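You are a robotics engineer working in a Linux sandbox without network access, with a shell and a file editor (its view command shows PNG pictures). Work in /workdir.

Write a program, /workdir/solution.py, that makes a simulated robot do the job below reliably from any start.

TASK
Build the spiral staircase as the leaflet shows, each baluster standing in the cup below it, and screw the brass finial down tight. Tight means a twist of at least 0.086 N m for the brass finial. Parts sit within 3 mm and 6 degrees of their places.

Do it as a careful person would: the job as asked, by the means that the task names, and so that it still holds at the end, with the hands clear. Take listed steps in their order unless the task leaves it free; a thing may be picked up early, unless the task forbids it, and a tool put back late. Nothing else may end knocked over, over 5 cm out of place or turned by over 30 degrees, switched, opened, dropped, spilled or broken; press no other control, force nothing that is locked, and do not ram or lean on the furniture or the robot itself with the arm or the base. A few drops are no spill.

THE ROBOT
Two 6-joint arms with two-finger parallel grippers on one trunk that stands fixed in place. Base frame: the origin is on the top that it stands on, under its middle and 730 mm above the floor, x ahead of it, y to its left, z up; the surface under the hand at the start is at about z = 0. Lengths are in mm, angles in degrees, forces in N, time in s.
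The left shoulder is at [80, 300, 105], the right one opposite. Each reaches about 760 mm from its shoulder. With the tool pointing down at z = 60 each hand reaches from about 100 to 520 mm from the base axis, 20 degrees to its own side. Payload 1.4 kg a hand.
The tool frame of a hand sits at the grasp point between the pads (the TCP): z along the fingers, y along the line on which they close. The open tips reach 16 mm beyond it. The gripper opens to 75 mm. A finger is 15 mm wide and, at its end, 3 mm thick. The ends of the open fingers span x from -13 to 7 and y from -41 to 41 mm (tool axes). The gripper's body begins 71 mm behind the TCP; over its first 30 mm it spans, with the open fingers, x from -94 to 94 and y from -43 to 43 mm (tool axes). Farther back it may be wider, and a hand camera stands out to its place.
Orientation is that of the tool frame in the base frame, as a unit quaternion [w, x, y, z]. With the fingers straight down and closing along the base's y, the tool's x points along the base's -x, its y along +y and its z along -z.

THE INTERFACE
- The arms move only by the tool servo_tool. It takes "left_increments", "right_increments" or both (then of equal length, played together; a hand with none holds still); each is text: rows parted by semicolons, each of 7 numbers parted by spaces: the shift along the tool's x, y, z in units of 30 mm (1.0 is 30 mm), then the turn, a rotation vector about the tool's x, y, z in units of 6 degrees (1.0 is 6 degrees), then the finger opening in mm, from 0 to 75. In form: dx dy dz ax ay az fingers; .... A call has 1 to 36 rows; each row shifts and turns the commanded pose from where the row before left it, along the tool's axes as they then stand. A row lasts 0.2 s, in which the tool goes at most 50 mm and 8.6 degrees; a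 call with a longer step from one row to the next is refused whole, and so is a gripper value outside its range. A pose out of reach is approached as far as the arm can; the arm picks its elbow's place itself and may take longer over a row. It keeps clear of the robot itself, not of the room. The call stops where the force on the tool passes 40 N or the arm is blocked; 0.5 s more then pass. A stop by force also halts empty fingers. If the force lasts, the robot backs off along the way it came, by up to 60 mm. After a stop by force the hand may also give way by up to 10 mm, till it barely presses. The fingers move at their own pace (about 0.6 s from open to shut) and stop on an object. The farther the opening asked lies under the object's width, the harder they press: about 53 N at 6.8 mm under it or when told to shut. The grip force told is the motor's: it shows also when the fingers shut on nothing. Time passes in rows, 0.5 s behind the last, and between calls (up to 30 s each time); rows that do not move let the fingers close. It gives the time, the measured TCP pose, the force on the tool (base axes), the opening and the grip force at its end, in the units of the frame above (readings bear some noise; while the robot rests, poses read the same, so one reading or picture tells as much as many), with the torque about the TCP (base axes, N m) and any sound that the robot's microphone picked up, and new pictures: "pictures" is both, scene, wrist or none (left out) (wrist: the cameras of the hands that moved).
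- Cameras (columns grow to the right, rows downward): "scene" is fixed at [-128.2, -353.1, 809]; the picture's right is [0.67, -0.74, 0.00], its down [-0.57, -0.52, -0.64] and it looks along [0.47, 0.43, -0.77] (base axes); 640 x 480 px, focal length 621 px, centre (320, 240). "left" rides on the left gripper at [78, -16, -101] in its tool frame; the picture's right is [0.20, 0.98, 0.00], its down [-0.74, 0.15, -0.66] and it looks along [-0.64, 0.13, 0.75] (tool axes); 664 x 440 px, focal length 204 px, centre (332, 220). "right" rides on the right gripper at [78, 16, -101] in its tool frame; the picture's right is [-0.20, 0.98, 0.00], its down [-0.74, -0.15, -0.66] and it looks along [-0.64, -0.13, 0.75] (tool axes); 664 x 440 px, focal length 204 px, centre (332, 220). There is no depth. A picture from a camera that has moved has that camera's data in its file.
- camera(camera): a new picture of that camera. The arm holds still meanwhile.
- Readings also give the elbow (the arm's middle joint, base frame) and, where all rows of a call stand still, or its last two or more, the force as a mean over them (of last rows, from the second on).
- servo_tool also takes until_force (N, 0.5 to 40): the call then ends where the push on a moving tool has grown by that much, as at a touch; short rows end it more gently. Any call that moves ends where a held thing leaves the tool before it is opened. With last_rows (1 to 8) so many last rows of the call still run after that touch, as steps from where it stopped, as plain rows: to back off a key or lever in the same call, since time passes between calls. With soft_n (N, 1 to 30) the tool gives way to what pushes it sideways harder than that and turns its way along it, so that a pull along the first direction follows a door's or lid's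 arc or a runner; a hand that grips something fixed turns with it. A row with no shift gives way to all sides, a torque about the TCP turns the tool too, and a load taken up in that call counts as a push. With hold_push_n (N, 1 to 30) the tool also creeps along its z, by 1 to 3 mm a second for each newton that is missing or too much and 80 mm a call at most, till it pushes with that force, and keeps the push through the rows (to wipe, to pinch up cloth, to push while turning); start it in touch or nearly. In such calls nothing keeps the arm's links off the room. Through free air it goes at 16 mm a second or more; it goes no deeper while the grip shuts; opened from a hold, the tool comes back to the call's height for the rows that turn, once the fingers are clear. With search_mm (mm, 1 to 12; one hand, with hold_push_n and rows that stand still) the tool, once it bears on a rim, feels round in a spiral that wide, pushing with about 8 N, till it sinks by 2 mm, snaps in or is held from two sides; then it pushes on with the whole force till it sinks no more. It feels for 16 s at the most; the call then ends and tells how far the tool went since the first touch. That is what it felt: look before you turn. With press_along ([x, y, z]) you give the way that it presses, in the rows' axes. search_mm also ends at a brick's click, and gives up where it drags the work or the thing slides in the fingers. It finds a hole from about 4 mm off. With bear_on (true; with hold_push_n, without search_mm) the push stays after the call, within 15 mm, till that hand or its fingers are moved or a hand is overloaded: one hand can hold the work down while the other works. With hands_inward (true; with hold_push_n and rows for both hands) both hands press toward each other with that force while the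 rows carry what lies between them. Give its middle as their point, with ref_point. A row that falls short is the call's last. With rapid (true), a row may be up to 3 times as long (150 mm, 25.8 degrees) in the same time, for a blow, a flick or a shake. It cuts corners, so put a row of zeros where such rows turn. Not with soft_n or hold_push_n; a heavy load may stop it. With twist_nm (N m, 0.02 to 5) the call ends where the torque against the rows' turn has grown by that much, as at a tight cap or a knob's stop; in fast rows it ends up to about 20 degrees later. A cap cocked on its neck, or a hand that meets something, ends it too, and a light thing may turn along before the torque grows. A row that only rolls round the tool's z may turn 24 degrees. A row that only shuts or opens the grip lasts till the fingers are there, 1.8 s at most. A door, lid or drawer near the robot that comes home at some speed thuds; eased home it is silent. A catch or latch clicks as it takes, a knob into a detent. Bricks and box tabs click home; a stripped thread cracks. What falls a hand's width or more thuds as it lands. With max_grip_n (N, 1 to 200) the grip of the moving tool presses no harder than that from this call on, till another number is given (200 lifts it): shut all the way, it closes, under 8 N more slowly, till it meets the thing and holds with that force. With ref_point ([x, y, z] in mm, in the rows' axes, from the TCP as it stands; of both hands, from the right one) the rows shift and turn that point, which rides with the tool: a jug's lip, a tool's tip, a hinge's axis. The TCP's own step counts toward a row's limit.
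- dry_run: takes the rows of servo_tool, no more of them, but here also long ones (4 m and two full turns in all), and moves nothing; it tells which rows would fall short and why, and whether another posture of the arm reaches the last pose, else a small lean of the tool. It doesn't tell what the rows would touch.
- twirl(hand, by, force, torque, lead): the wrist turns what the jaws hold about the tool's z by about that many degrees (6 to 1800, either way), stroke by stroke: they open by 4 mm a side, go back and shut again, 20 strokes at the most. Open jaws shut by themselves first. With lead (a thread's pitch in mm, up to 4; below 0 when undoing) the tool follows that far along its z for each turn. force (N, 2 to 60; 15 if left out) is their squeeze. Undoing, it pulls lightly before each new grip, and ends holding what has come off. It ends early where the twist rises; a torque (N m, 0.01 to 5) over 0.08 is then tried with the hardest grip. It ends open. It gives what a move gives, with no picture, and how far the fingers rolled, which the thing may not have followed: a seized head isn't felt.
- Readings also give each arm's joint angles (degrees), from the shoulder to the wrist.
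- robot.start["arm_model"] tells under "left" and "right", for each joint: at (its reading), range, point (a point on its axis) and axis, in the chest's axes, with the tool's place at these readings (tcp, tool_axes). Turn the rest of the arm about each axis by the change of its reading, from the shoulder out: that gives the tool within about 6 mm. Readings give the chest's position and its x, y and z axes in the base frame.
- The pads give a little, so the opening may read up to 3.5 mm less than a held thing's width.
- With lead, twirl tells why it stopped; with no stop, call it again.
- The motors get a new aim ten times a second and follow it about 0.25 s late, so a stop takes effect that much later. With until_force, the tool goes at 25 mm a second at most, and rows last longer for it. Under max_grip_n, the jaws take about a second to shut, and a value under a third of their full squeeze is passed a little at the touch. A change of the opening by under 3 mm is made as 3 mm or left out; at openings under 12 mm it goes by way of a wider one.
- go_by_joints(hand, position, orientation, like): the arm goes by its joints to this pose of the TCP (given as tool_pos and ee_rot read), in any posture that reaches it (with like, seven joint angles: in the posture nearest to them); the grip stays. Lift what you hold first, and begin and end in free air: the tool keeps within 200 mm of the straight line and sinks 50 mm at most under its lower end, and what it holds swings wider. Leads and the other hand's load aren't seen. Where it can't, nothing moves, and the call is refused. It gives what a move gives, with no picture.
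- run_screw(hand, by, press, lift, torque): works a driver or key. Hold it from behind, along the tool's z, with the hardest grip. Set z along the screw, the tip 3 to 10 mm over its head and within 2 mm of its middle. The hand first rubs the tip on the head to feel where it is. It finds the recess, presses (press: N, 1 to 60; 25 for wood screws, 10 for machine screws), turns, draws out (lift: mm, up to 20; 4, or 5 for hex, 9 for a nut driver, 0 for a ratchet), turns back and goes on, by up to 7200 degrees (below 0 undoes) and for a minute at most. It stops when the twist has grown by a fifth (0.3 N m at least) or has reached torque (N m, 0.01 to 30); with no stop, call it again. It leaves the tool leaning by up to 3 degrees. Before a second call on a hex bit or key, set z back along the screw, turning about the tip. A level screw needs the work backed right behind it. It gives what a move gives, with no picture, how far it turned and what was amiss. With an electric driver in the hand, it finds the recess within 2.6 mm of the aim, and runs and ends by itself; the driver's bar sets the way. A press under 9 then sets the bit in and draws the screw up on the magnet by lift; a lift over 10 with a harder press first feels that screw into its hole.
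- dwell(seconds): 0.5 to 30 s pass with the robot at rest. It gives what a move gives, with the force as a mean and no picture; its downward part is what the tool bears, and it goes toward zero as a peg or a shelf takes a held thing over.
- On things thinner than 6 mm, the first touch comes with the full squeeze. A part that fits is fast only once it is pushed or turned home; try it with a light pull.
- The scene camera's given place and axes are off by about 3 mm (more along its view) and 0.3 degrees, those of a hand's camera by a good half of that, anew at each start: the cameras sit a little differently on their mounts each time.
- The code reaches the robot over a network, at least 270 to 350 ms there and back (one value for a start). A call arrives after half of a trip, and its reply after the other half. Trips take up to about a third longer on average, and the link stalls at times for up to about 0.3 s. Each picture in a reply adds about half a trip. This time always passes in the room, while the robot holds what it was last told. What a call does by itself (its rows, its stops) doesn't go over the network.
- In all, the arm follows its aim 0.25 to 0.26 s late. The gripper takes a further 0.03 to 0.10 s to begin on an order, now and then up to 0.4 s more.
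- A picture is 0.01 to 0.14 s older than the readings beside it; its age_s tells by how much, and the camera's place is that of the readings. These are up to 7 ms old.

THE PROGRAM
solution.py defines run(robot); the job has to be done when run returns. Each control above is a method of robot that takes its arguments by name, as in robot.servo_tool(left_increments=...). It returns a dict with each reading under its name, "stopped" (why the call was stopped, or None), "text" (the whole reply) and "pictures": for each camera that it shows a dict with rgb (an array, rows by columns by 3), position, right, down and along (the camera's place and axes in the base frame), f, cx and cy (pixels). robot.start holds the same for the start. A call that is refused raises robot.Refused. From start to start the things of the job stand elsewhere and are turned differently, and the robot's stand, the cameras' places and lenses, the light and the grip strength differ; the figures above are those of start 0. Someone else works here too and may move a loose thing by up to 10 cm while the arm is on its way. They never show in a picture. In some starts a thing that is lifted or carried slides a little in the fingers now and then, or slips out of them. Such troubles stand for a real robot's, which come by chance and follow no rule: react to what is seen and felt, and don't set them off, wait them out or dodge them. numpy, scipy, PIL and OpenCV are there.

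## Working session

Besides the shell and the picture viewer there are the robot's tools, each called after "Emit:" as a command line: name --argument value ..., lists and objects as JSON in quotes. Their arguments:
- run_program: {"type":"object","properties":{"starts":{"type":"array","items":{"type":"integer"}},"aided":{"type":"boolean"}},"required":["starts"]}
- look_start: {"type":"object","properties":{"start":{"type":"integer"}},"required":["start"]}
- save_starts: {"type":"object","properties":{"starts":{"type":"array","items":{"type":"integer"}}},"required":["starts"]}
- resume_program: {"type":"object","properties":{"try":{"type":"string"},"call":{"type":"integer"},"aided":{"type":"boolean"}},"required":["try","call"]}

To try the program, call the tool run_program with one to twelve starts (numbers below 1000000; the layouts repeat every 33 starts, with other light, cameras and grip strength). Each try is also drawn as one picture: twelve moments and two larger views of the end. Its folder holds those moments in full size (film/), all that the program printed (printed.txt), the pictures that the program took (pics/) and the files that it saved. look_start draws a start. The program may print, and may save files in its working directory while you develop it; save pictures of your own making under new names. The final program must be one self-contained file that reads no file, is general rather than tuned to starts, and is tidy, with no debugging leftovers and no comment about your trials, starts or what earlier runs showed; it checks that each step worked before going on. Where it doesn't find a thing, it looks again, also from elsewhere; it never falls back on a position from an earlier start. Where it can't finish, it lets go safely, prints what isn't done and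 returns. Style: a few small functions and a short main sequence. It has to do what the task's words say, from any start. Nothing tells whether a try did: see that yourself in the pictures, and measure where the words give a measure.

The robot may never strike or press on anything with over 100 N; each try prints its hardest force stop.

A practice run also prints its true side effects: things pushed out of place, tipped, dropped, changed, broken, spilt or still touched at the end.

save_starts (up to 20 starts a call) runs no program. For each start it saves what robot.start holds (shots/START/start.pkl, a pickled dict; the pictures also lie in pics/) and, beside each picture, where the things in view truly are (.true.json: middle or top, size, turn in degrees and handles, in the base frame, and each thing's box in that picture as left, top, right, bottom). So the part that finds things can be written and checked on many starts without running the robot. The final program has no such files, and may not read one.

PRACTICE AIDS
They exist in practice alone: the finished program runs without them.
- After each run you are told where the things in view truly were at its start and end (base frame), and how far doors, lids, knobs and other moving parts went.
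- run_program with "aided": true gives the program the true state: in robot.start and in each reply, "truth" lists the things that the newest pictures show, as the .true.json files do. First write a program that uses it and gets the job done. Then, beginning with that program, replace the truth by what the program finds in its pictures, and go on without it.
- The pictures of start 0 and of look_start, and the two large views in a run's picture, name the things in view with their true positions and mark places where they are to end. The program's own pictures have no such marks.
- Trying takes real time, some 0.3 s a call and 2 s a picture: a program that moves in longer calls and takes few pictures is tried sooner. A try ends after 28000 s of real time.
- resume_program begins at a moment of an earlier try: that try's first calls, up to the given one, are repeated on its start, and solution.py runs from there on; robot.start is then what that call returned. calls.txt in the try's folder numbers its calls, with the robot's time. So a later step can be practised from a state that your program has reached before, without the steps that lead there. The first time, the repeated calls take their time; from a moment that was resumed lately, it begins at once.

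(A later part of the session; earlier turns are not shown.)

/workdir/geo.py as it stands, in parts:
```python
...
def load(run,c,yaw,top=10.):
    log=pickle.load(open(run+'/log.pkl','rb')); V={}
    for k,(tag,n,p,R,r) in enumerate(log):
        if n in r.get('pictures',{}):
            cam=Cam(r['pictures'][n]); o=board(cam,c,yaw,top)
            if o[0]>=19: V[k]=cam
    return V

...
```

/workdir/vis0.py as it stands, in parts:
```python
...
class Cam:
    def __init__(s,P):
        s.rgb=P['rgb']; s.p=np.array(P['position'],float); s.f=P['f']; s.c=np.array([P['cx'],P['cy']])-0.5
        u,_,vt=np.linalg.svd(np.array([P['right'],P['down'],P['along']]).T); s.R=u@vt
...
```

```bash
mkdir -p /workdir/src; cd /workdir; cat > src/a_geometry.py <<'E'
"""Builds the spiral staircase: newel post, seven treads, landing, sleeve and finial."""
import cv2
import numpy as np
from numpy.linalg import inv, norm
from scipy.optimize import least_squares


class Trouble(Exception):
    """A step that cannot be finished."""


# ---------------------------------------------------------------- poses (4 x 4, mm and degrees)

def shift(x=0.0, y=0.0, z=0.0):
    pose = np.eye(4)
    pose[:3, 3] = x, y, z
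    return pose


def turn(x=0.0, y=0.0, z=0.0):
    pose = np.eye(4)
    pose[:3, :3] = cv2.Rodrigues(np.radians([x, y, z]))[0]
    return pose


def rotation(pose):
    return np.degrees(cv2.Rodrigues(np.ascontiguousarray(pose[:3, :3]))[0].ravel())


def about(point, motion):
    return shift(*point) @ motion @ shift(*-np.asarray(point))


def place(pose, points):
    return np.asarray(points, float) @ pose[:3, :3].T + pose[:3, 3]


def unit(vectors):
    return vectors / (norm(vectors, axis=-1, keepdims=True) + 1e-9)


def polar(radius, angle, z):
    return np.array([radius * np.cos(np.radians(angle)), radius * np.sin(np.radians(angle)), z])


def bearing(vector):
    return np.degrees(np.arctan2(vector[1], vector[0]))


def wrap(angle):
    return (angle + 180) % 360 - 180


def between(start, end, step=10.0, angle=4.0):
    """Poses along the straight way from start (left out) to end."""
    move, spin = end[:3, 3] - start[:3, 3], rotation(inv(start) @ end)
    count = int(np.ceil(max(norm(move) / step, norm(spin) / angle, 1e-6)))
    return [shift(*move * i / count) @ start @ turn(*spin * i / count) for i in range(1, count + 1)]


def from_reading(position, quaternion):
    w, axis = quaternion[0], np.array(quaternion[1:])
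    return shift(*position) @ turn(*unit(axis) * np.degrees(2 * np.arctan2(norm(axis), w)))


def quaternion_of(pose):
    spin = rotation(pose)
    half = np.radians(norm(spin)) / 2
    return [float(v) for v in (np.cos(half), *unit(spin) * np.sin(half))]


# ---------------------------------------------------------------- kinematics

DOWN = np.diag([-1.0, 1, -1, 1])
LOWEST = np.array([-148, -88, 2, -88, 2, -118.0])
HIGHEST = np.array([173, 118, 175, 88, 178, 118.0])
WRIST_TO_TCP = np.array([44, 0, 166.3])


def tool(position, heading, lean):
    """Tool pose whose fingers lean from straight down toward the heading, the camera trailing."""
    return shift(*position) @ turn(z=heading) @ turn(y=-lean) @ DOWN


def joint_turns(axis, angles):
    a, b = (axis + 1) % 3, (axis + 2) % 3
    poses = np.zeros(np.shape(angles) + (4, 4)) + np.eye(4)
    cos, sin = np.cos(np.radians(angles)), np.sin(np.radians(angles))
    poses[..., a, a], poses[..., a, b], poses[..., b, a], poses[..., b, b] = cos, -sin, sin, cos
    return poses


def links(side, joints):
    """Frames of shoulder, elbow, forearm's end and tool; side is 1 for the left arm, -1 for the right."""
    q = np.moveaxis(np.asarray(joints, float), -1, 0)
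    shoulder = shift(60, 300 * side, 105) @ joint_turns(2, -side * q[0]) @ shift(x=20)
    elbow = shoulder @ joint_turns(1, q[1]) @ shift(z=264)
    forearm = elbow @ joint_turns(1, q[2] - 90) @ shift(245, 0, 60)
    wrist = forearm @ joint_turns(1, q[3] - 90) @ shift(z=-74) @ joint_turns(0, side * (q[4] - 90))
    return shoulder, elbow, forearm, wrist @ joint_turns(2, side * q[5]) @ DOWN @ shift(*WRIST_TO_TCP)


def forward(side, joints):
    return links(side, joints)[-1]


def inverse(side, poses):
    """Joint angles for tool poses; very large where a pose is out of reach."""
    poses = np.asarray(poses)
    wrist = poses[..., :3, 3] - poses[..., :3, :3] @ WRIST_TO_TCP - [60, 300 * side, 105]
    azimuth = np.degrees(np.arctan2(wrist[..., 1], wrist[..., 0]))
    local = joint_turns(2, -azimuth) @ poses @ DOWN
    pitch = np.arctan2(local[..., 0, 2], local[..., 2, 2])
    swing = np.arcsin(np.clip(-local[..., 1, 2], -1, 1))
    roll = np.arctan2(local[..., 1, 0], local[..., 1, 1])
    x = np.hypot(wrist[..., 0], wrist[..., 1]) - 20 + 74 * np.sin(pitch)
    z = wrist[..., 2] + 74 * np.cos(pitch)
    forearm = np.hypot(245, 60)
    cos = (x * x + z * z - 264 ** 2 - forearm ** 2) / (2 * 264 * forearm)
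    bend = np.arccos(np.clip(cos, -1, 1))
    q2 = np.degrees(np.arctan2(x, z) - np.arctan2(forearm * np.sin(bend), 264 + forearm * cos))
    q3 = np.degrees(bend + np.arctan2(60, 245))
    joints = np.stack([-side * azimuth, q2, q3, np.degrees(pitch) + 180 - q2 - q3,
                       90 + side * np.degrees(swing), side * np.degrees(roll)], -1)
    return np.where(np.abs(cos)[..., None] < 0.985, joints, 999.0)


def slack(joints):
    """Degrees left to the nearest joint limit."""
    return np.minimum(joints - LOWEST, HIGHEST - joints).min(-1)


E
cat > src/b_vision.py <<'E'
# ---------------------------------------------------------------- pictures

class View:
    """A picture together with the pose of the camera that took it."""

    def __init__(self, picture, pose=None):
        self.rgb = np.asarray(picture["rgb"], np.float32)
        self.focal, self.centre = picture["f"], np.array([picture["cx"], picture["cy"]]) - 0.5
        self.pose = camera_pose(picture) if pose is None else pose
        red, green, blue = np.moveaxis(self.rgb, -1, 0)
        self.redness = np.clip((red - 2 * green + blue) / (red + green + blue + 20), -0.02, 0.2)

    @property
    def eye(self):
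        return self.pose[:3, 3]

    def project(self, points):
        local = (points - self.eye) @ self.pose[:3, :3]
        return local[..., :2] / np.maximum(local[..., 2:], 1e-3) * self.focal + self.centre

    def inside(self, pixels, margin=3):
        return ((pixels > margin) & (pixels < np.array(self.rgb.shape[1::-1]) - 1 - margin)).all(-1)

    def on_plane(self, pixel, z):
        ray = self.pose[:3, :3] @ np.append((pixel - self.centre) / self.focal, 1)
        return self.eye + ray * (z - self.eye[2]) / ray[2]


def camera_pose(picture):
    u, _, vt = np.linalg.svd(np.array([picture["right"], picture["down"], picture["along"]]).T)
    pose = shift(*picture["position"])
    pose[:3, :3] = u @ vt
    return pose


def sample(image, pixels):
    """Bilinear values of an image at any array of pixels; zero outside."""
    flat = np.clip(pixels.reshape(-1, 2), -9, 9999).astype(np.float32)
    grid = np.resize(flat, (len(flat) // 1000 + 1, 1000, 2))
    values = cv2.remap(image, grid, None, cv2.INTER_LINEAR)
    return values.reshape(-1, *image.shape[2:])[:len(flat)].reshape(pixels.shape[:-1] + image.shape[2:])


def blur(image, sigma):
    return cv2.GaussianBlur(image, (0, 0), sigma)


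def align(view, pose, points, pixels, normals, prior, doubt, scale, outline=False):
    """Moves a pose so that its points project onto the lines through the pixels.

    doubt: how far the pose may be from the prior, as (x, y, z, turn x, turn y, turn z)."""
    weights = np.diag(np.append(0.25 / np.asarray(doubt, float), 1.0 if outline else 1e3) ** 2)
    halo = 0.0
    for _ in range(5):
        world = place(pose, points)
        local = (world - view.eye) @ view.pose[:3, :3]
        miss = ((view.project(world) - pixels) * normals).sum(1) + halo
        slope = np.c_[normals, -(normals * local[:, :2]).sum(1) / local[:, 2]] * (view.focal / local[:, 2:])
        slope = slope @ view.pose[:3, :3].T
        slope = np.c_[slope, np.radians(np.cross(world - pose[:3, 3], slope)), np.ones(len(miss))]
        trust = slope.T / (1 + (miss / scale) ** 2) ** 2
        away = np.r_[pose[:3, 3] - prior[:3, 3], rotation(pose @ inv(prior)), halo]
        step = -np.linalg.solve(trust @ slope + weights, trust @ miss + weights @ away)
        pose = shift(*step[:3]) @ about(pose[:3, 3], turn(*step[3:6])) @ pose
        halo += step[6]
    return pose, miss


# ---------------------------------------------------------------- the tiled base (origin: foot of the pole)

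TILE, DECK, POLE = 19.5, 14.0, 204.0


def tile_grid(first, last, offset):
    i, j = np.mgrid[first:last, first:last].reshape(2, -1)
    return np.c_[i + offset, j + offset, 0 * i] * TILE, (i + j) % 2 * 2 - 1


def tile_contrast(view, pose):
    """Agreement with the chequer at each tile corner, also for three rows beyond the base's rim."""
    corners, signs = tile_grid(-6, 7, 0)
    around = np.array([[1, 1, 0], [-1, -1, 0], [1, -1, 0], [-1, 1, 0]]) * 5.5
    tiles = sample(view.redness, view.project(place(pose, corners[:, None] + around)))
    red = np.where(signs[:, None] > 0, tiles[:, :2], tiles[:, 2:])
    white = np.where(signs[:, None] > 0, tiles[:, 2:], tiles[:, :2])
    return (red.min(1) - white.max(1) > 0.05).reshape(13, 13)


def lock_on_tiles(view, pose):
    """Fits the base's pose to the tile corners near where they are expected."""
    corners, prior = tile_grid(-3, 4, 0)[0], pose
    grey = np.ascontiguousarray(view.rgb[..., 1])
    for scale in (1.5, 0.8, 0.4):
        expected = view.project(place(pose, corners))
        seen = tile_contrast(view, pose)[3:10, 3:10].ravel() & view.inside(expected, 5)
        if seen.sum() < 5:
            return pose, 0
        found = cv2.cornerSubPix(grey, expected[seen].astype(np.float32).reshape(-1, 1, 2),
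                                 (3, 3), (-1, -1), (3, 30, 0.01)).reshape(-1, 2)
        pose, miss = align(view, pose, corners[seen].repeat(2, 0), found.repeat(2, 0),
                           np.tile(np.eye(2), (seen.sum(), 1)), prior, [8, 8, 8, 2, 2, 2], scale)
    return pose, int((norm(miss.reshape(-1, 2), axis=1) < 0.4).sum())


def fit_base(view, pose, reach=6.0, swing=2.0):
    """The base's pose as this view shows it, and the number of tile corners that agree."""
    tiles, signs = tile_grid(-4, 4, 0.5)
    steps = np.arange(-reach, reach + 0.1, 3.0)
    moves = np.stack(np.meshgrid(steps, steps, [0]), -1).reshape(-1, 3)
    smooth, best = blur(view.redness, 1.2), (-1e9, pose)
    for angle in np.arange(-swing, swing + 0.1, 2.0):
        turned = pose @ turn(z=angle)
        score = sample(smooth, view.project(place(turned, tiles + moves[:, None]))) @ signs
        if score.max() > best[0]:
            best = score.max(), turned @ shift(*moves[score.argmax()])
    pose, count = lock_on_tiles(view, best[1])
    if reach > TILE / 2:
        seen = tile_contrast(view, pose)
        rows = [(i, j) for i in range(-3, 4) for j in range(-3, 4) if (i + j) % 2 == 0]
        i, j = max(rows, key=lambda r: seen[3 + r[0]:10 + r[0], 3 + r[1]:10 + r[1]].sum() - 0.1 * norm(r))
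        pose, count = lock_on_tiles(view, pose @ shift(i * TILE, j * TILE))
    return pose, count


# ---------------------------------------------------------------- shapes and their outlines

GREEN, BRASS = 0, 2  # the colour channel in which each is darker than its surroundings


class Shape:
    """A part made of round rods, each given as (one end, other end, radius, channel)."""

    def __init__(self, rods):
        self.rods = [(np.array(a, float), np.array(b, float), r, channel) for a, b, r, channel in rods]

    def outline(self, eye):
        """Points of the silhouette seen from eye, with their outward normals and channels."""
        rows = []
        for index, (a, b, radius, channel) in enumerate(self.rods):
            axis, length = unit(b - a), norm(b - a)
            facing = eye - a - axis * ((eye - a) @ axis)
            lean = min(radius / norm(facing), 0.9)
            facing = unit(facing)
            across = np.cross(axis, facing)
            count = int(np.clip(length / 3, 2, 24))
            along = a + np.outer((np.arange(count) + 0.5) / count, b - a)
            for side in (1, -1):
                normal = side * across * np.sqrt(1 - lean ** 2) + facing * lean
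                rows += [(*point + radius * normal, *normal, channel, index) for point in along]
            if radius > 4:
                angles = np.linspace(0, 2 * np.pi, 2 * int(radius) + 4, endpoint=False)
                radial = np.outer(np.cos(angles), facing) + np.outer(np.sin(angles), across)
                for end, cap in ((a, -axis), (b, axis)):
                    sight = eye - end - radius * radial
                    normals = abs(sight @ cap)[:, None] * radial + abs((sight * radial).sum(1))[:, None] * cap
                    edge = (sight @ cap) * (sight * radial).sum(1) < 0
                    rows += [(*end + radius * r, *n, channel, index) for r, n in zip(radial[edge], unit(normals[edge]))]
        rows = np.array(rows)
        rows = rows[~self.overlapped(eye, rows[:, :3], rows[:, 7])]
        return rows[:, :3], rows[:, 3:6], rows[:, 6].astype(int)

    def overlapped(self, eye, points, owners=-1, margin=0.8):
        """Which points share their line of sight with a rod other than their own."""
        rays, covered = unit(points - eye), np.zeros(len(points), bool)
        for index, (a, b, radius, _) in enumerate(self.rods):
            axis = unit(b - a)
            origin, slant = eye - a - axis * ((eye - a) @ axis), rays - np.outer(rays @ axis, axis)
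            square, half = (slant ** 2).sum(1) + 1e-9, slant @ origin
            root = half ** 2 - square * (origin @ origin - (radius + margin) ** 2)
            ends = (eye - a) @ axis + rays @ axis * (-half + np.outer([1, -1], np.sqrt(abs(root)))) / square
            covered |= (root > 0) & (ends.max(0) > -margin) & (ends.min(0) < norm(b - a) + margin) & (owners != index)
        return covered


def find_edges(view, points, normals, channels, reach):
    """For each outline point, the nearest step from dark to bright along its normal."""
    pixels = view.project(points)
    tangent = unit(view.project(points + 0.1 * unit(np.cross(normals, points - view.eye))) - pixels)
    outward = np.c_[-tangent[:, 1], tangent[:, 0]]
    outward *= np.sign((outward * (view.project(points + 0.1 * normals) - pixels)).sum(1))[:, None]
    steps = np.arange(-reach - 0.75, reach + 0.76, 0.25)
    line = pixels[:, None] + outward[:, None] * steps[:, None]
    colours = sum(sample(view.rgb, line + tangent[:, None] * aside) for aside in (-0.7, 0, 0.7)) / 3
    profile = colours[np.arange(len(points)), :, channels]
    rise = profile[:, 6:] - profile[:, :-6]
    contrast, steps = rise / (profile[:, 6:] + profile[:, :-6] + 12), steps[3:-3]
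    peak = np.argmax(contrast * np.exp(-0.5 * (steps / reach) ** 2), 1)
    weight = np.where(abs(steps - steps[peak][:, None]) < 1.1, np.maximum(rise, 0) ** 3, 0)
    offset = weight @ steps / (weight.sum(1) + 1e-6)
    strong = contrast[np.arange(len(points)), peak] > 0.09
    return pixels + outward * offset[:, None], outward, strong, view.inside(pixels, reach + 1)


def fit_shape(view, shape, pose, doubt, reaches=(3, 2, 1.5, 1.5)):
    """The shape's pose as this view shows it, and the share of its outline that is found there."""
    prior, share = pose, 0.0
    for reach in reaches:
        points, normals, channels = shape.outline(place(inv(pose), view.eye))
        pixels, outward, strong, framed = find_edges(view, place(pose, points), normals @ pose[:3, :3].T, channels, reach)
        used = strong & framed
        if used.sum() < 8:
            return prior, 0.0
        pose, miss = align(view, pose, points[used], pixels[used], outward[used], prior, doubt, 0.4 * reach, True)
        share = (abs(miss) < 0.5).sum() / len(points)
    return pose, share


def upright(x, y, bottom, top, radius, channel=GREEN):
    return (x, y, bottom), (x, y, top), radius, channel


REACH, RISE = 61.0, 17.0  # from the pole to a baluster; from one tread to the next
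HUB = upright(0, 0, 0, RISE, 9)
RAIL = (REACH, 0, 70.3), polar(61.5, -27, 55.3), 1.5, GREEN
TREAD = Shape([HUB, RAIL, upright(REACH, 0, 0, 71, 1.75), upright(*polar(REACH, 30, 0)[:2], RISE, 20.4, 4.6)])
SPINDLE = Shape([upright(0, 0, 0, POLE, 2.9, BRASS)])


E
cat > dev.py <<'E'
import sys,glob,pickle,json,time
from PIL import Image
for _f in sorted(glob.glob('/workdir/src/[a-y]_*.py')): exec(compile(open(_f).read(),_f,'exec'))
np.set_printoptions(precision=2,suppress=True,linewidth=180)
def truth(s): 
    return json.load(open(f'/workdir/shots/{s}/pics/000_scene.true.json'))['things']
def tile(view,marks,S=400,box=None,label='',pad=1.25,gamma=.7):
    "marks: list of (world points or pixels, colour)"
    U=[(view.project(m) if m.shape[-1]==3 else m,c) for m,c in marks]
    if box is None:
        u=U[0][0]; lo,hi=np.clip(u.min(0),0,None),np.minimum(u.max(0),view.rgb.shape[1::-1]); w=max((hi-lo).max(),10)*pad+6; o=(lo+hi)/2-w/2
    else: o=np.array(box[:2],float); w=box[2]
    z=S/w
    im=cv2.warpAffine(view.rgb,np.array([[z,0,-o[0]*z],[0,z,-o[1]*z]]),(S,S),flags=cv2.INTER_CUBIC)/255.
    im=np.ascontiguousarray((np.clip(im/max(np.percentile(im,99),.1),0,1)**gamma*255).astype('uint8'))
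    for u,c in U:
        if c is not None:
            for p in np.clip((u-o)*z,-99,9999): cv2.circle(im,(int(round(p[0])),int(round(p[1]))),1,c,-1)
    if view.focal<300: im=np.ascontiguousarray(im[::-1,::-1])
    cv2.putText(im,str(label),(4,14),0,.5,(0,0,255),1); return im
def sheet(tiles,cols=4,name='/workdir/tmp/a.png'):
    tiles=list(tiles); cols=min(cols,len(tiles))
    while len(tiles)%cols: tiles.append(tiles[0]*0)
    Image.fromarray(np.vstack([np.hstack(tiles[i:i+cols]) for i in range(0,len(tiles),cols)])).save(name)
def contour(view,shape,pose): return place(pose,shape.outline(place(inv(pose),view.eye))[0])
RED=(255,0,0); CYAN=(0,255,255); YEL=(255,255,0)
E
cat > tmp/cal.py <<'E'
exec(open('dev.py').read())
def grav(q):
    a2=np.radians(q[1]); a3=np.radians(q[1]+q[2]-90); a4=np.radians(q[1]+q[2]+q[3]-180)
    t4=-np.sin(a4)*.12*1.3; t3=t4+np.cos(a3)*.25*1.8; t2=t3+np.sin(a2)*.264*3
    return np.array([0,t2,t3,t4,np.sin(np.radians(q[4]-90))*.05,0])*9.8
for run,s in (('runs/004_start7',7),('runs/005_start11',11),('runs/006_start1',1)):
    t=[t for t in truth(s) if 'base' in t['name']][0]; c=t['centre'][:2]; B0=shift(*c,14)@turn(z=t['yaw'])
    log=pickle.load(open(run+'/log.pkl','rb')); Q=[];C=[];Tm=[];N=[]
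    for tag,n,p,R,r in log:
        if n=='left' and n in r.get('pictures',{}):
            v=View(r['pictures'][n]); t0=time.time(); B,cnt=fit_base(v,B0,24,6); N.append(cnt)
            if cnt<15: continue
            M0=inv(from_reading(r['left_tool_pos'],r['left_ee_rot']))@v.pose
            T=shift(*p); T[:3,:3]=R
            Q.append(np.delete(r['left_joint angles'],2)); C.append(inverse(1,T)); Tm.append(B0@inv(B)@v.pose)
    print(run,N,time.time()-t0); Q=np.array(Q)
    for mode in ('const','grav','grav+lash'):
        def dq(x):
            out=[]
            B=about([*c,0],shift(x[12],x[13])@turn(z=x[14]))
            for q,cq,T in zip(Q,C,Tm):
                d=inverse(1,B@T@inv(M0@shift(*x[6:9])@turn(*x[9:12])))-q-x[:6]
                if 'grav' in mode: d=d-x[15:21]*grav(q)
                if 'lash' in mode: d=d-x[21:27]*np.tanh((cq-q)/.2)
                out.append(d)
            return np.array(out)
        f=lambda x:np.r_[dq(x).ravel()/.15,x[:6]/2,x[6:9]/1.5,x[9:12]/.2,x[12:15]/.4,x[15:21]/.5,x[21:]/.5]
        r=least_squares(f,np.zeros(27),loss='soft_l1'); d=dq(r.x)
        print(mode,'sd',d.std(0),'bias',r.x[:6],'mount',r.x[6:12],'\n    g',r.x[15:21],'lash',r.x[21:])
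    print(np.c_[Q,d][::max(1,len(Q)//8)])
E
python3 tmp/cal.py
```

```text
runs/004_start7 [45, 35, 28, 7, 24, 18, 9, 4, 14, 6] 0.01683354377746582
const sd [1.67 1.18 1.27 1.24 1.97 1.31] bias [-0.04  3.08 -0.27 -0.05 -0.94  1.93] mount [  4.19   2.57 -10.09  -0.73  -0.06  -0.2 ] 
    g [0. 0. 0. 0. 0. 0.] lash [0. 0. 0. 0. 0. 0.]
grav sd [1.57 0.86 0.96 1.15 1.93 1.23] bias [ 0.35  7.07 -0.78 -1.97 -1.06  2.33] mount [  6.32   8.46 -16.82  -0.91  -0.06  -0.23] 
    g [-0.   -0.64  0.46 -0.45 -0.    0.  ] lash [0. 0. 0. 0. 0. 0.]
grav+lash sd [1.73 0.12 1.18 1.21 1.91 0.76] bias [ 0.54 12.29 -0.94  0.34 -1.01  3.89] mount [ 6.01  6.28 -4.25 -1.02 -0.05 -0.2 ] 
    g [ 0.   -1.87  0.45 -0.37 -0.   -0.  ] lash [ 0.03  1.67  0.05  0.02 -0.15  0.99]
[[  1.3   19.3   74.3   87.3   89.5    0.7   -0.07   0.03  -0.06   0.17  -0.23   0.3 ]
 [ 29.3    5.2  112.7   57.    89.5    0.1   -3.82   0.16   1.78  -2.71  -4.37  -1.76]
 [ 33.3    5.9  116.5   55.7   89.7    2.5    0.52  -0.05  -0.13   0.07   0.51   0.05]
 [ 26.     3.2  118.3   54.9   89.7   44.2   -0.09   0.05  -1.13   0.22  -0.02  -0.49]
 [ 16.2   13.1  100.9   61.2   89.    35.7    1.11  -0.21   1.89  -1.79   0.93   0.22]]
runs/005_start11 [37, 27, 42, 19, 11, 31, 29, 38, 40, 24, 17] 0.014639854431152344
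const sd [0.23 0.3  0.41 0.29 0.33 0.49] bias [ 0.11 -0.32  0.17  0.72  0.09  0.99] mount [-0.77  0.13  1.27  0.24 -0.04 -0.01] 
    g [0. 0. 0. 0. 0. 0.] lash [0. 0. 0. 0. 0. 0.]
grav sd [0.23 0.22 0.38 0.29 0.32 0.48] bias [ 0.09 -0.73 -1.99  0.76  0.14  1.03] mount [-0.98  0.42  1.3   0.22 -0.05 -0.02] 
    g [ 0.    0.1   0.45 -0.14 -0.29  0.  ] lash [0. 0. 0. 0. 0. 0.]
grav+lash sd [0.17 0.18 0.33 0.22 0.23 0.31] bias [ 0.21 -0.83 -1.29  0.73  0.03  1.14] mount [0.17 1.94 1.12 0.09 0.05 0.01] 
    g [-0.    0.11  0.38 -0.17 -0.04 -0.  ] lash [-0.16 -0.18 -0.21 -0.37 -0.3  -0.33]
[[  4.    -5.7  103.1   71.9   90.3    3.7   -0.13  -0.01  -0.13   0.24  -0.2    0.13]
 [ 29.1  -13.3  109.2   73.4   89.9    0.1    0.07  -0.1    0.2    0.11   0.1   -0.06]
 [ 53.1    5.9   92.    72.4   90.1    2.9   -0.27  -0.02   0.08  -0.06   0.41  -0.07]
 [ 49.3   32.6   60.4   76.4   90.1   -0.2    0.02   0.19  -0.89  -0.35  -0.04   0.99]
 [ 48.    40.9   50.5   74.6   96.3   25.9   -0.11  -0.51  -0.08  -0.03   0.01  -0.1 ]
 [ 53.4   28.9   75.4   54.6  116.5   47.1    0.1    0.02  -0.51   0.13  -0.21  -0.02]
 [ 62.1   21.1   80.8   59.5  119.7   56.3   -0.05   0.06   0.17  -0.15   0.35   0.03]
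 [ 53.4  -19.7  107.2   58.5  103.9   20.1    0.39   0.11   0.     0.36   0.26   0.06]
 [  9.1  -35.1  108.7   62.8   97.2    7.     0.01  -0.02   0.1   -0.36  -0.3   -0.17]
 [ 36.8  -21.7   87.7   75.2  114.7   27.4    0.06  -0.01   0.07   0.01  -0.1    0.01]]
runs/006_start1 [14, 18, 16, 40, 17, 5, 18, 36, 39, 12, 16, 6, 44, 15, 0, 0, 40, 13, 6, 5] 0.01662731170654297
const sd [2.56 3.09 3.39 2.71 3.01 2.82] bias [ 3.22  3.39  0.8   1.79 -0.69 -4.15] mount [ 8.93  5.92 -6.5  -0.75  1.41  0.15] 
    g [0. 0. 0. 0. 0. 0.] lash [0. 0. 0. 0. 0. 0.]
grav sd [2.7  1.68 3.   2.54 2.95 3.04] bias [ 5.01  8.41 11.64  1.23  0.24 -2.95] mount [ 17.73   0.97 -13.27  -1.14   0.24   0.09] 
    g [ 0.   -1.01 -2.46  0.82 -0.35  0.  ] lash [0. 0. 0. 0. 0. 0.]
grav+lash sd [2.79 2.1  2.61 2.68 2.94 2.73] bias [ 2.68  7.51  7.3   2.74  0.1  -3.54] mount [ 5.48  0.07 -5.68 -0.88  0.19  0.08] 
    g [-0.   -0.81 -2.2   0.16 -0.18 -0.  ] lash [-0.02  0.07  2.87  0.11 -0.19 -0.87]
[[ -42.8    24.4    72.9    72.7    79.    -50.8    -0.05   -0.17    0.16   -0.02   -0.32   -0.17]
 [ -47.4    24.7    77.5    67.3    63.6   -64.      0.      0.35    0.18   -0.34   -0.76   -0.05]
 [ -40.8    29.6    66.     84.7    74.6  -100.3     1.56    3.75    0.02    2.93    2.11    0.04]
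 [ -40.7    26.3    74.1    67.2    84.1   -20.8     0.07   -3.4     4.84   -3.79   -0.85    0.77]
 [ -47.1    16.7    82.     71.1    79.8   -45.6     1.24   -3.12    1.99   -1.36    1.68    1.81]
 [ -34.8    -4.2   107.1    65.6    80.8   -34.7     0.91    1.27   -1.46    1.41    1.29    0.77]
 [ -29.2   -20.5   124.8    54.4    79.    -27.6     0.25   -0.01   -1.29   -0.13    0.97    0.16]
 [ -23.6   -21.9   126.1    51.3    96.     14.1    -2.58    0.42   -3.5     2.24   -1.95   -2.19]
 [ -28.1   -21.2    99.     67.5    79.    -15.5    -0.28   -1.21    5.87   -0.27    0.2     0.01]
 [ -22.2    -7.7    88.5    65.9    82.6   -10.5    -8.75    2.7    -0.59    7.28   -9.17   -8.7 ]
 [  -0.5   -18.2   117.5    60.4    89.3    -0.8    -2.55   -1.56   -0.12    0.13    0.02   -2.44]]
```

```bash
cd /workdir; cat > tmp/t.py <<'E'
exec(open('dev.py').read())
tiles=[]
for run,s in (('runs/004_start7',7),('runs/006_start1',1)):
    t=[t for t in truth(s) if 'base' in t['name']][0]; c=t['centre'][:2]; B0=shift(*c,14)@turn(z=t['yaw'])
    log=pickle.load(open(run+'/log.pkl','rb'))
    for tag,n,p,R,r in log:
        if n=='left' and n in r.get('pictures',{}):
            v=View(r['pictures'][n]); B,cnt=fit_base(v,B0,24,6); C=tile_grid(-3,4,0)[0]
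            tiles.append(tile(v,[(place(B0,C),CYAN),(place(B,C),(0,0,255))],S=260,label=cnt,pad=1.7))
sheet(tiles,6)
E
python3 tmp/t.py
```

```text
(no output)
```

View /workdir/tmp/a.png

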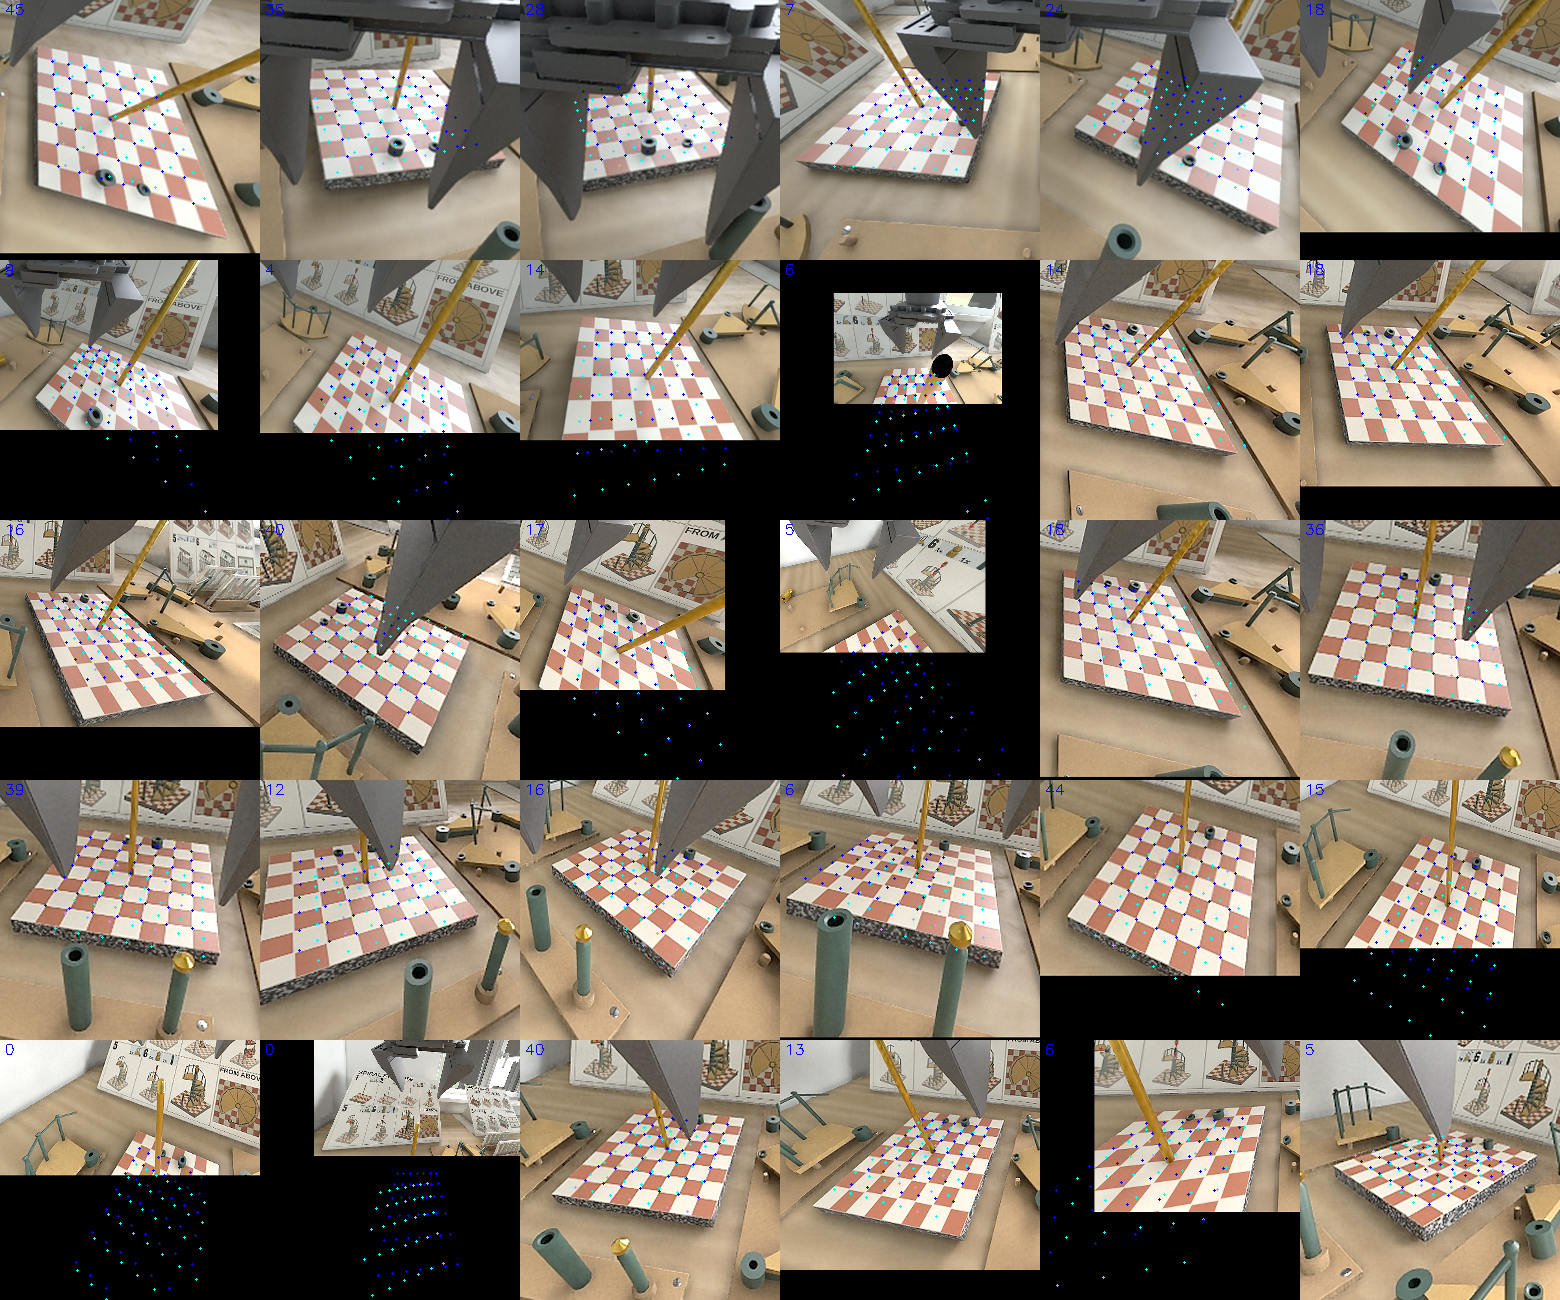

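```bash
cd /workdir; python3 - <<'E'
s=open('src/b_vision.py').read()
a=s.index('def tile_grid'); b=s.index('# ---------------------------------------------------------------- shapes')
new='''def lattice(half):
    i, j = np.mgrid[-half:half + 1, -half:half + 1].reshape(2, -1)
    return np.c_[i, j, 0 * i] * TILE


def tile_corners(view):
    """Pixels where two red and two white tiles meet."""
    grey = np.ascontiguousarray(view.rgb[..., 1])
    smooth = blur(np.log(grey + 10), 1.2)
    xx, yy, xy = (cv2.Sobel(smooth, cv2.CV_32F, *order) for order in ((2, 0), (0, 2), (1, 1)))
    saddle = xy ** 2 - xx * yy
    peaks = (saddle == cv2.dilate(saddle, np.ones((5, 5)))) & (saddle > 0.012)
    pixels = np.argwhere(peaks & (cv2.dilate(view.redness, np.ones((7, 7))) > 0.09))[:, ::-1].astype(np.float32)
    pixels = pixels[view.inside(pixels, 5)]
    if not len(pixels):
        return pixels
    pixels = cv2.cornerSubPix(grey, pixels.reshape(-1, 1, 2).copy(), (3, 3), (-1, -1), (3, 30, 0.01)).reshape(-1, 2)
    angles = np.arange(16) * np.pi / 8
    ring = sample(smooth, pixels[:, None] + 3 * np.c_[np.cos(angles), np.sin(angles)])
    return pixels[(ring[:, :8] - ring[:, 8:]).std(1) < 0.6 * ring.std(1)]


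def match_tiles(view, corners, pose, grid, radii):
    """Fits a pose to the tile corners, spreading from its origin; also tells which grid points agree."""
    prior, agree = pose, np.zeros(len(grid), bool)
    for radius, scale in radii:
        gaps = norm(place(inv(pose), view.on_level(corners, pose))[None] - grid[:, None], axis=2)
        near = (gaps.min(1) < 0.3 * TILE) & (norm(grid, axis=1) < radius * TILE)
        if near.sum() < 4:
            break
        pose, miss = align(view, pose, grid[near].repeat(2, 0), corners[gaps.argmin(1)[near]].repeat(2, 0),
                           np.tile(np.eye(2), (near.sum(), 1)), prior, [8, 8, 8, 2, 2, 2], scale)
        agree[:] = False
        agree[near] = norm(miss.reshape(-1, 2), axis=1) < 0.5
    return pose, agree


def track_base(view, expected):
    """The base's pose as a view shows it near where it is expected, and how many corners agree."""
    corners = tile_corners(view)
    if len(corners) < 4:
        return expected, 0
    pose, agree = match_tiles(view, corners, expected, lattice(3), [(5, 4), (5, 1.5), (5, 0.6), (5, 0.4)])
    return pose, agree.sum()


def find_base(view):
    """The base's pose, up to a half turn, where a view shows all four of its sides; else None."""
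    corners = tile_corners(view)
    ground = view.on_level(corners, shift(z=DECK))
    offsets = ground[None] - ground[:, None]
    neighbours = abs(norm(offsets, axis=2) - TILE) < 3.5
    for seed in sorted(np.flatnonzero(neighbours.sum(1) == 4), key=lambda i: norm(ground[i] - view.eye))[:9:2]:
        yaw = np.degrees(np.angle(np.exp(4j * np.radians(bearing(offsets[seed, neighbours[seed]].T))).sum())) / 4
        pose, agree = match_tiles(view, corners, shift(*ground[seed]) @ turn(z=yaw), lattice(6),
                                  [(1.5, 4), (2.5, 2), (3.5, 1.5), (5, 1), (9, 1), (9, 0.5)])
        counts = np.lib.stride_tricks.sliding_window_view(agree.reshape(13, 13), (7, 7)).sum((2, 3)).ravel()
        second, best = np.argsort(counts)[-2:]
        if counts[best] >= max(22, counts[second] + 1):
            pose = pose @ shift(*lattice(3)[best])
            tiles = lattice(3) + [TILE / 2, TILE / 2, 0]
            red = sample(view.redness, view.project(place(pose, tiles)))
            return track_base(view, pose @ turn(z=90 * (red[::2].mean() > red[1::2].mean())))[0]
    return None


'''
s=s[:a]+new+s[b:]
s=s.replace('''    def on_plane(self, pixel, z):
        ray = self.pose[:3, :3] @ np.append((pixel - self.centre) / self.focal, 1)
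        return self.eye + ray * (z - self.eye[2]) / ray[2]
''','''    def on_level(self, pixels, level):
        """Where the pixels' rays meet the x-y plane of a pose."""
        rays = np.c_[(pixels - self.centre) / self.focal, np.ones(len(pixels))] @ self.pose[:3, :3].T
        drop = np.minimum(rays @ level[:3, 2], -1e-3)
        return self.eye + rays * ((level[:3, 3] - self.eye) @ level[:3, 2] / drop)[:, None]
''')
open('src/b_vision.py','w').write(s)
s=open('tmp/cal.py').read()
s=s.replace("B,cnt=fit_base(v,B0,24,6); N.append(cnt)\n            if cnt<15: continue","B=find_base(v); N.append(0 if B is None else int(track_base(v,B)[1]))\n            if B is None: continue\n            if B[:3,0]@B0[:3,0]<0: B=B@turn(z=180)")
open('tmp/cal.py','w').write(s)
E
python3 tmp/cal.py
```

```text
runs/004_start7 [0, 0, 0, 0, 0, 0, 0, 0, 0, 0] 0.008373737335205078
const sd nan bias [0. 0. 0. 0. 0. 0.] mount [0. 0. 0. 0. 0. 0.] 
    g [0. 0. 0. 0. 0. 0.] lash [0. 0. 0. 0. 0. 0.]
grav sd nan bias [0. 0. 0. 0. 0. 0.] mount [0. 0. 0. 0. 0. 0.] 
    g [0. 0. 0. 0. 0. 0.] lash [0. 0. 0. 0. 0. 0.]
grav+lash sd nan bias [0. 0. 0. 0. 0. 0.] mount [0. 0. 0. 0. 0. 0.] 
    g [0. 0. 0. 0. 0. 0.] lash [0. 0. 0. 0. 0. 0.]
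[]
runs/005_start11 [0, 0, 0, 27, 0, 34, 30, 35, 0, 0, 0] 0.013081073760986328
const sd [0.08 0.1  0.1  0.16 0.19 0.13] bias [-0.06 -0.64  1.21  0.07 -0.02  0.47] mount [-3.18  0.53  1.24  0.29  0.03  0.09] 
    g [0. 0. 0. 0. 0. 0.] lash [0. 0. 0. 0. 0. 0.]
grav sd [0.09 0.09 0.08 0.15 0.18 0.12] bias [-0.06  0.12  0.47  0.    0.    0.51] mount [-3.29  0.65  1.44  0.29  0.03  0.1 ] 
    g [ 0.   -0.09  0.17  0.12 -0.11  0.  ] lash [0. 0. 0. 0. 0. 0.]
grav+lash sd [0.06 0.04 0.09 0.08 0.12 0.08] bias [-0.11 -0.67  0.7   0.15  0.07  0.63] mount [-3.24  1.41  0.86  0.16 -0.    0.05] 
    g [-0.    0.02  0.12 -0.1  -0.   -0.  ] lash [-0.05 -0.16 -0.03 -0.19 -0.21 -0.11]
[[ 49.3   32.6   60.4   76.4   90.1   -0.2   -0.05   0.     0.06  -0.01   0.01   0.01]
 [ 48.    40.9   50.5   74.6   96.3   25.9   -0.01  -0.01  -0.06   0.13   0.    -0.03]
 [ 53.4   28.9   75.4   54.6  116.5   47.1   -0.03   0.05  -0.12  -0.    -0.18  -0.08]
 [ 62.1   21.1   80.8   59.5  119.7   56.3    0.1   -0.05   0.12  -0.09   0.14   0.13]]
runs/006_start1 [32, 38, 32, 33, 0, 0, 27, 0, 0, 0, 0, 0, 44, 0, 0, 0, 40, 40, 0, 37] 0.047986745834350586
const sd [ 2.12 17.09 16.73  5.63 10.2  29.55] bias [ 0.87 -0.65  1.91  3.85  1.25 -2.49] mount [ 1.34  0.23 -0.15 -0.   -0.03 -0.06] 
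    g [0. 0. 0. 0. 0. 0.] lash [0. 0. 0. 0. 0. 0.]
grav sd [ 2.01 17.15 16.68  5.58 10.13 29.45] bias [ 0.76 -1.35  3.04  3.34  1.28 -2.71] mount [ 0.95  0.67 -0.71 -0.01 -0.1  -0.11] 
    g [ 0.    0.09 -0.16  0.79 -0.14  0.  ] lash [0. 0. 0. 0. 0. 0.]
grav+lash sd [ 2.02 17.09 16.69  5.65 10.08 29.43] bias [ 0.9  -1.15  1.71  3.25  1.51 -2.87] mount [ 0.82  1.35 -0.35 -0.09 -0.41 -0.35] 
    g [-0.    0.1   0.1   0.92 -0.19  0.  ] lash [-0.17 -0.06 -0.   -0.27 -0.15 -0.32]
[[ -48.5    23.4    71.     78.     83.2   -47.2    -0.17    0.15   -0.31    0.29   -0.07   -0.13]
 [ -42.8    24.4    72.9    72.7    79.    -50.8    -0.1     0.19   -0.38    0.08   -0.04   -0.19]
 [ -47.4    24.7    77.5    67.3    63.6   -64.      6.36  -54.35   53.06  -17.92   32.11   93.62]
 [ -40.8    29.6    66.     84.7    74.6  -100.3     0.08   -0.25    0.3    -0.23   -0.16   -0.06]
 [ -47.1    16.7    82.     71.1    79.8   -45.6     0.04    0.11    0.02    0.03   -0.05    0.26]
 [ -28.1   -21.2    99.     67.5    79.    -15.5    -0.44   -0.1     0.04    0.01   -0.13   -0.05]
 [  -0.5   -18.2   117.5    60.4    89.3    -0.8    -0.03   -0.08   -0.06    0.19    0.31    0.03]
 [   1.5    -0.7   106.7    54.9    89.9     1.1     0.27    0.02   -0.04   -0.03    0.58    0.36]
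 [  19.7   -21.5   127.8    48.6   115.4    43.2    -0.02    0.14    0.03   -0.06   -0.09   -0.31]]
numpy/_core/_methods.py:222: RuntimeWarning: Degrees of freedom <= 0 for slice
  ret = _var(a, axis=axis, dtype=dtype, out=out, ddof=ddof,
numpy/_core/_methods.py:180: RuntimeWarning: invalid value encountered in divide
  arrmean = um.true_divide(arrmean, div, out=arrmean,
numpy/_core/_methods.py:214: RuntimeWarning: invalid value encountered in scalar divide
  ret = ret.dtype.type(ret / rcount)
```

```bash
cd /workdir; cat > tmp/t.py <<'E'
exec(open('dev.py').read())
tiles=[]
for run,s,ks in (('runs/004_start7',7,(0,1,3,5)),('runs/006_start1',1,(2,7,9,11))):
    t=[t for t in truth(s) if 'base' in t['name']][0]; c=t['centre'][:2]; B0=shift(*c,14)@turn(z=t['yaw'])
    log=[l for l in pickle.load(open(run+'/log.pkl','rb')) if l[1]=='left' and 'left' in l[4].get('pictures',{})]
    for k in ks:
        v=View(log[k][4]['pictures']['left']); C=lattice(4); u=tile_corners(v)
        smooth = blur(np.log(v.rgb[...,1] + 10), 1.2)
        xx, yy, xy = (cv2.Sobel(smooth, cv2.CV_32F, *order) for order in ((2, 0), (0, 2), (1, 1)))
        print(len(u),np.percentile(sample(xy**2-xx*yy,u),[10,50,90]).round(4)*100 if len(u) else 0, np.percentile(v.redness,[97,99,99.7]))
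        tiles.append(tile(v,[(place(B0,C),None),(u,(0,0,255))],S=380,label=len(u),pad=1.1))
sheet(tiles,4)
E
python3 tmp/t.py
```

```text
35 [ 3.11  8.99 16.5 ] [0.05 0.11 0.12]
7 [ 4.12 11.19 13.74] [0.01 0.05 0.08]
19 [ 7.83 14.9  18.54] [0.04 0.08 0.11]
18 [ 6.48  9.75 16.42] [0.08 0.11 0.13]
70 [ 2.41 10.93 23.56] [0.08 0.12 0.13]
66 [ 8.23 20.42 28.23] [0.02 0.11 0.14]
104 [-0.23 12.5  34.79] [0.05 0.13 0.15]
70 [ 7.83 15.9  27.68] [0.03 0.12 0.14]
```

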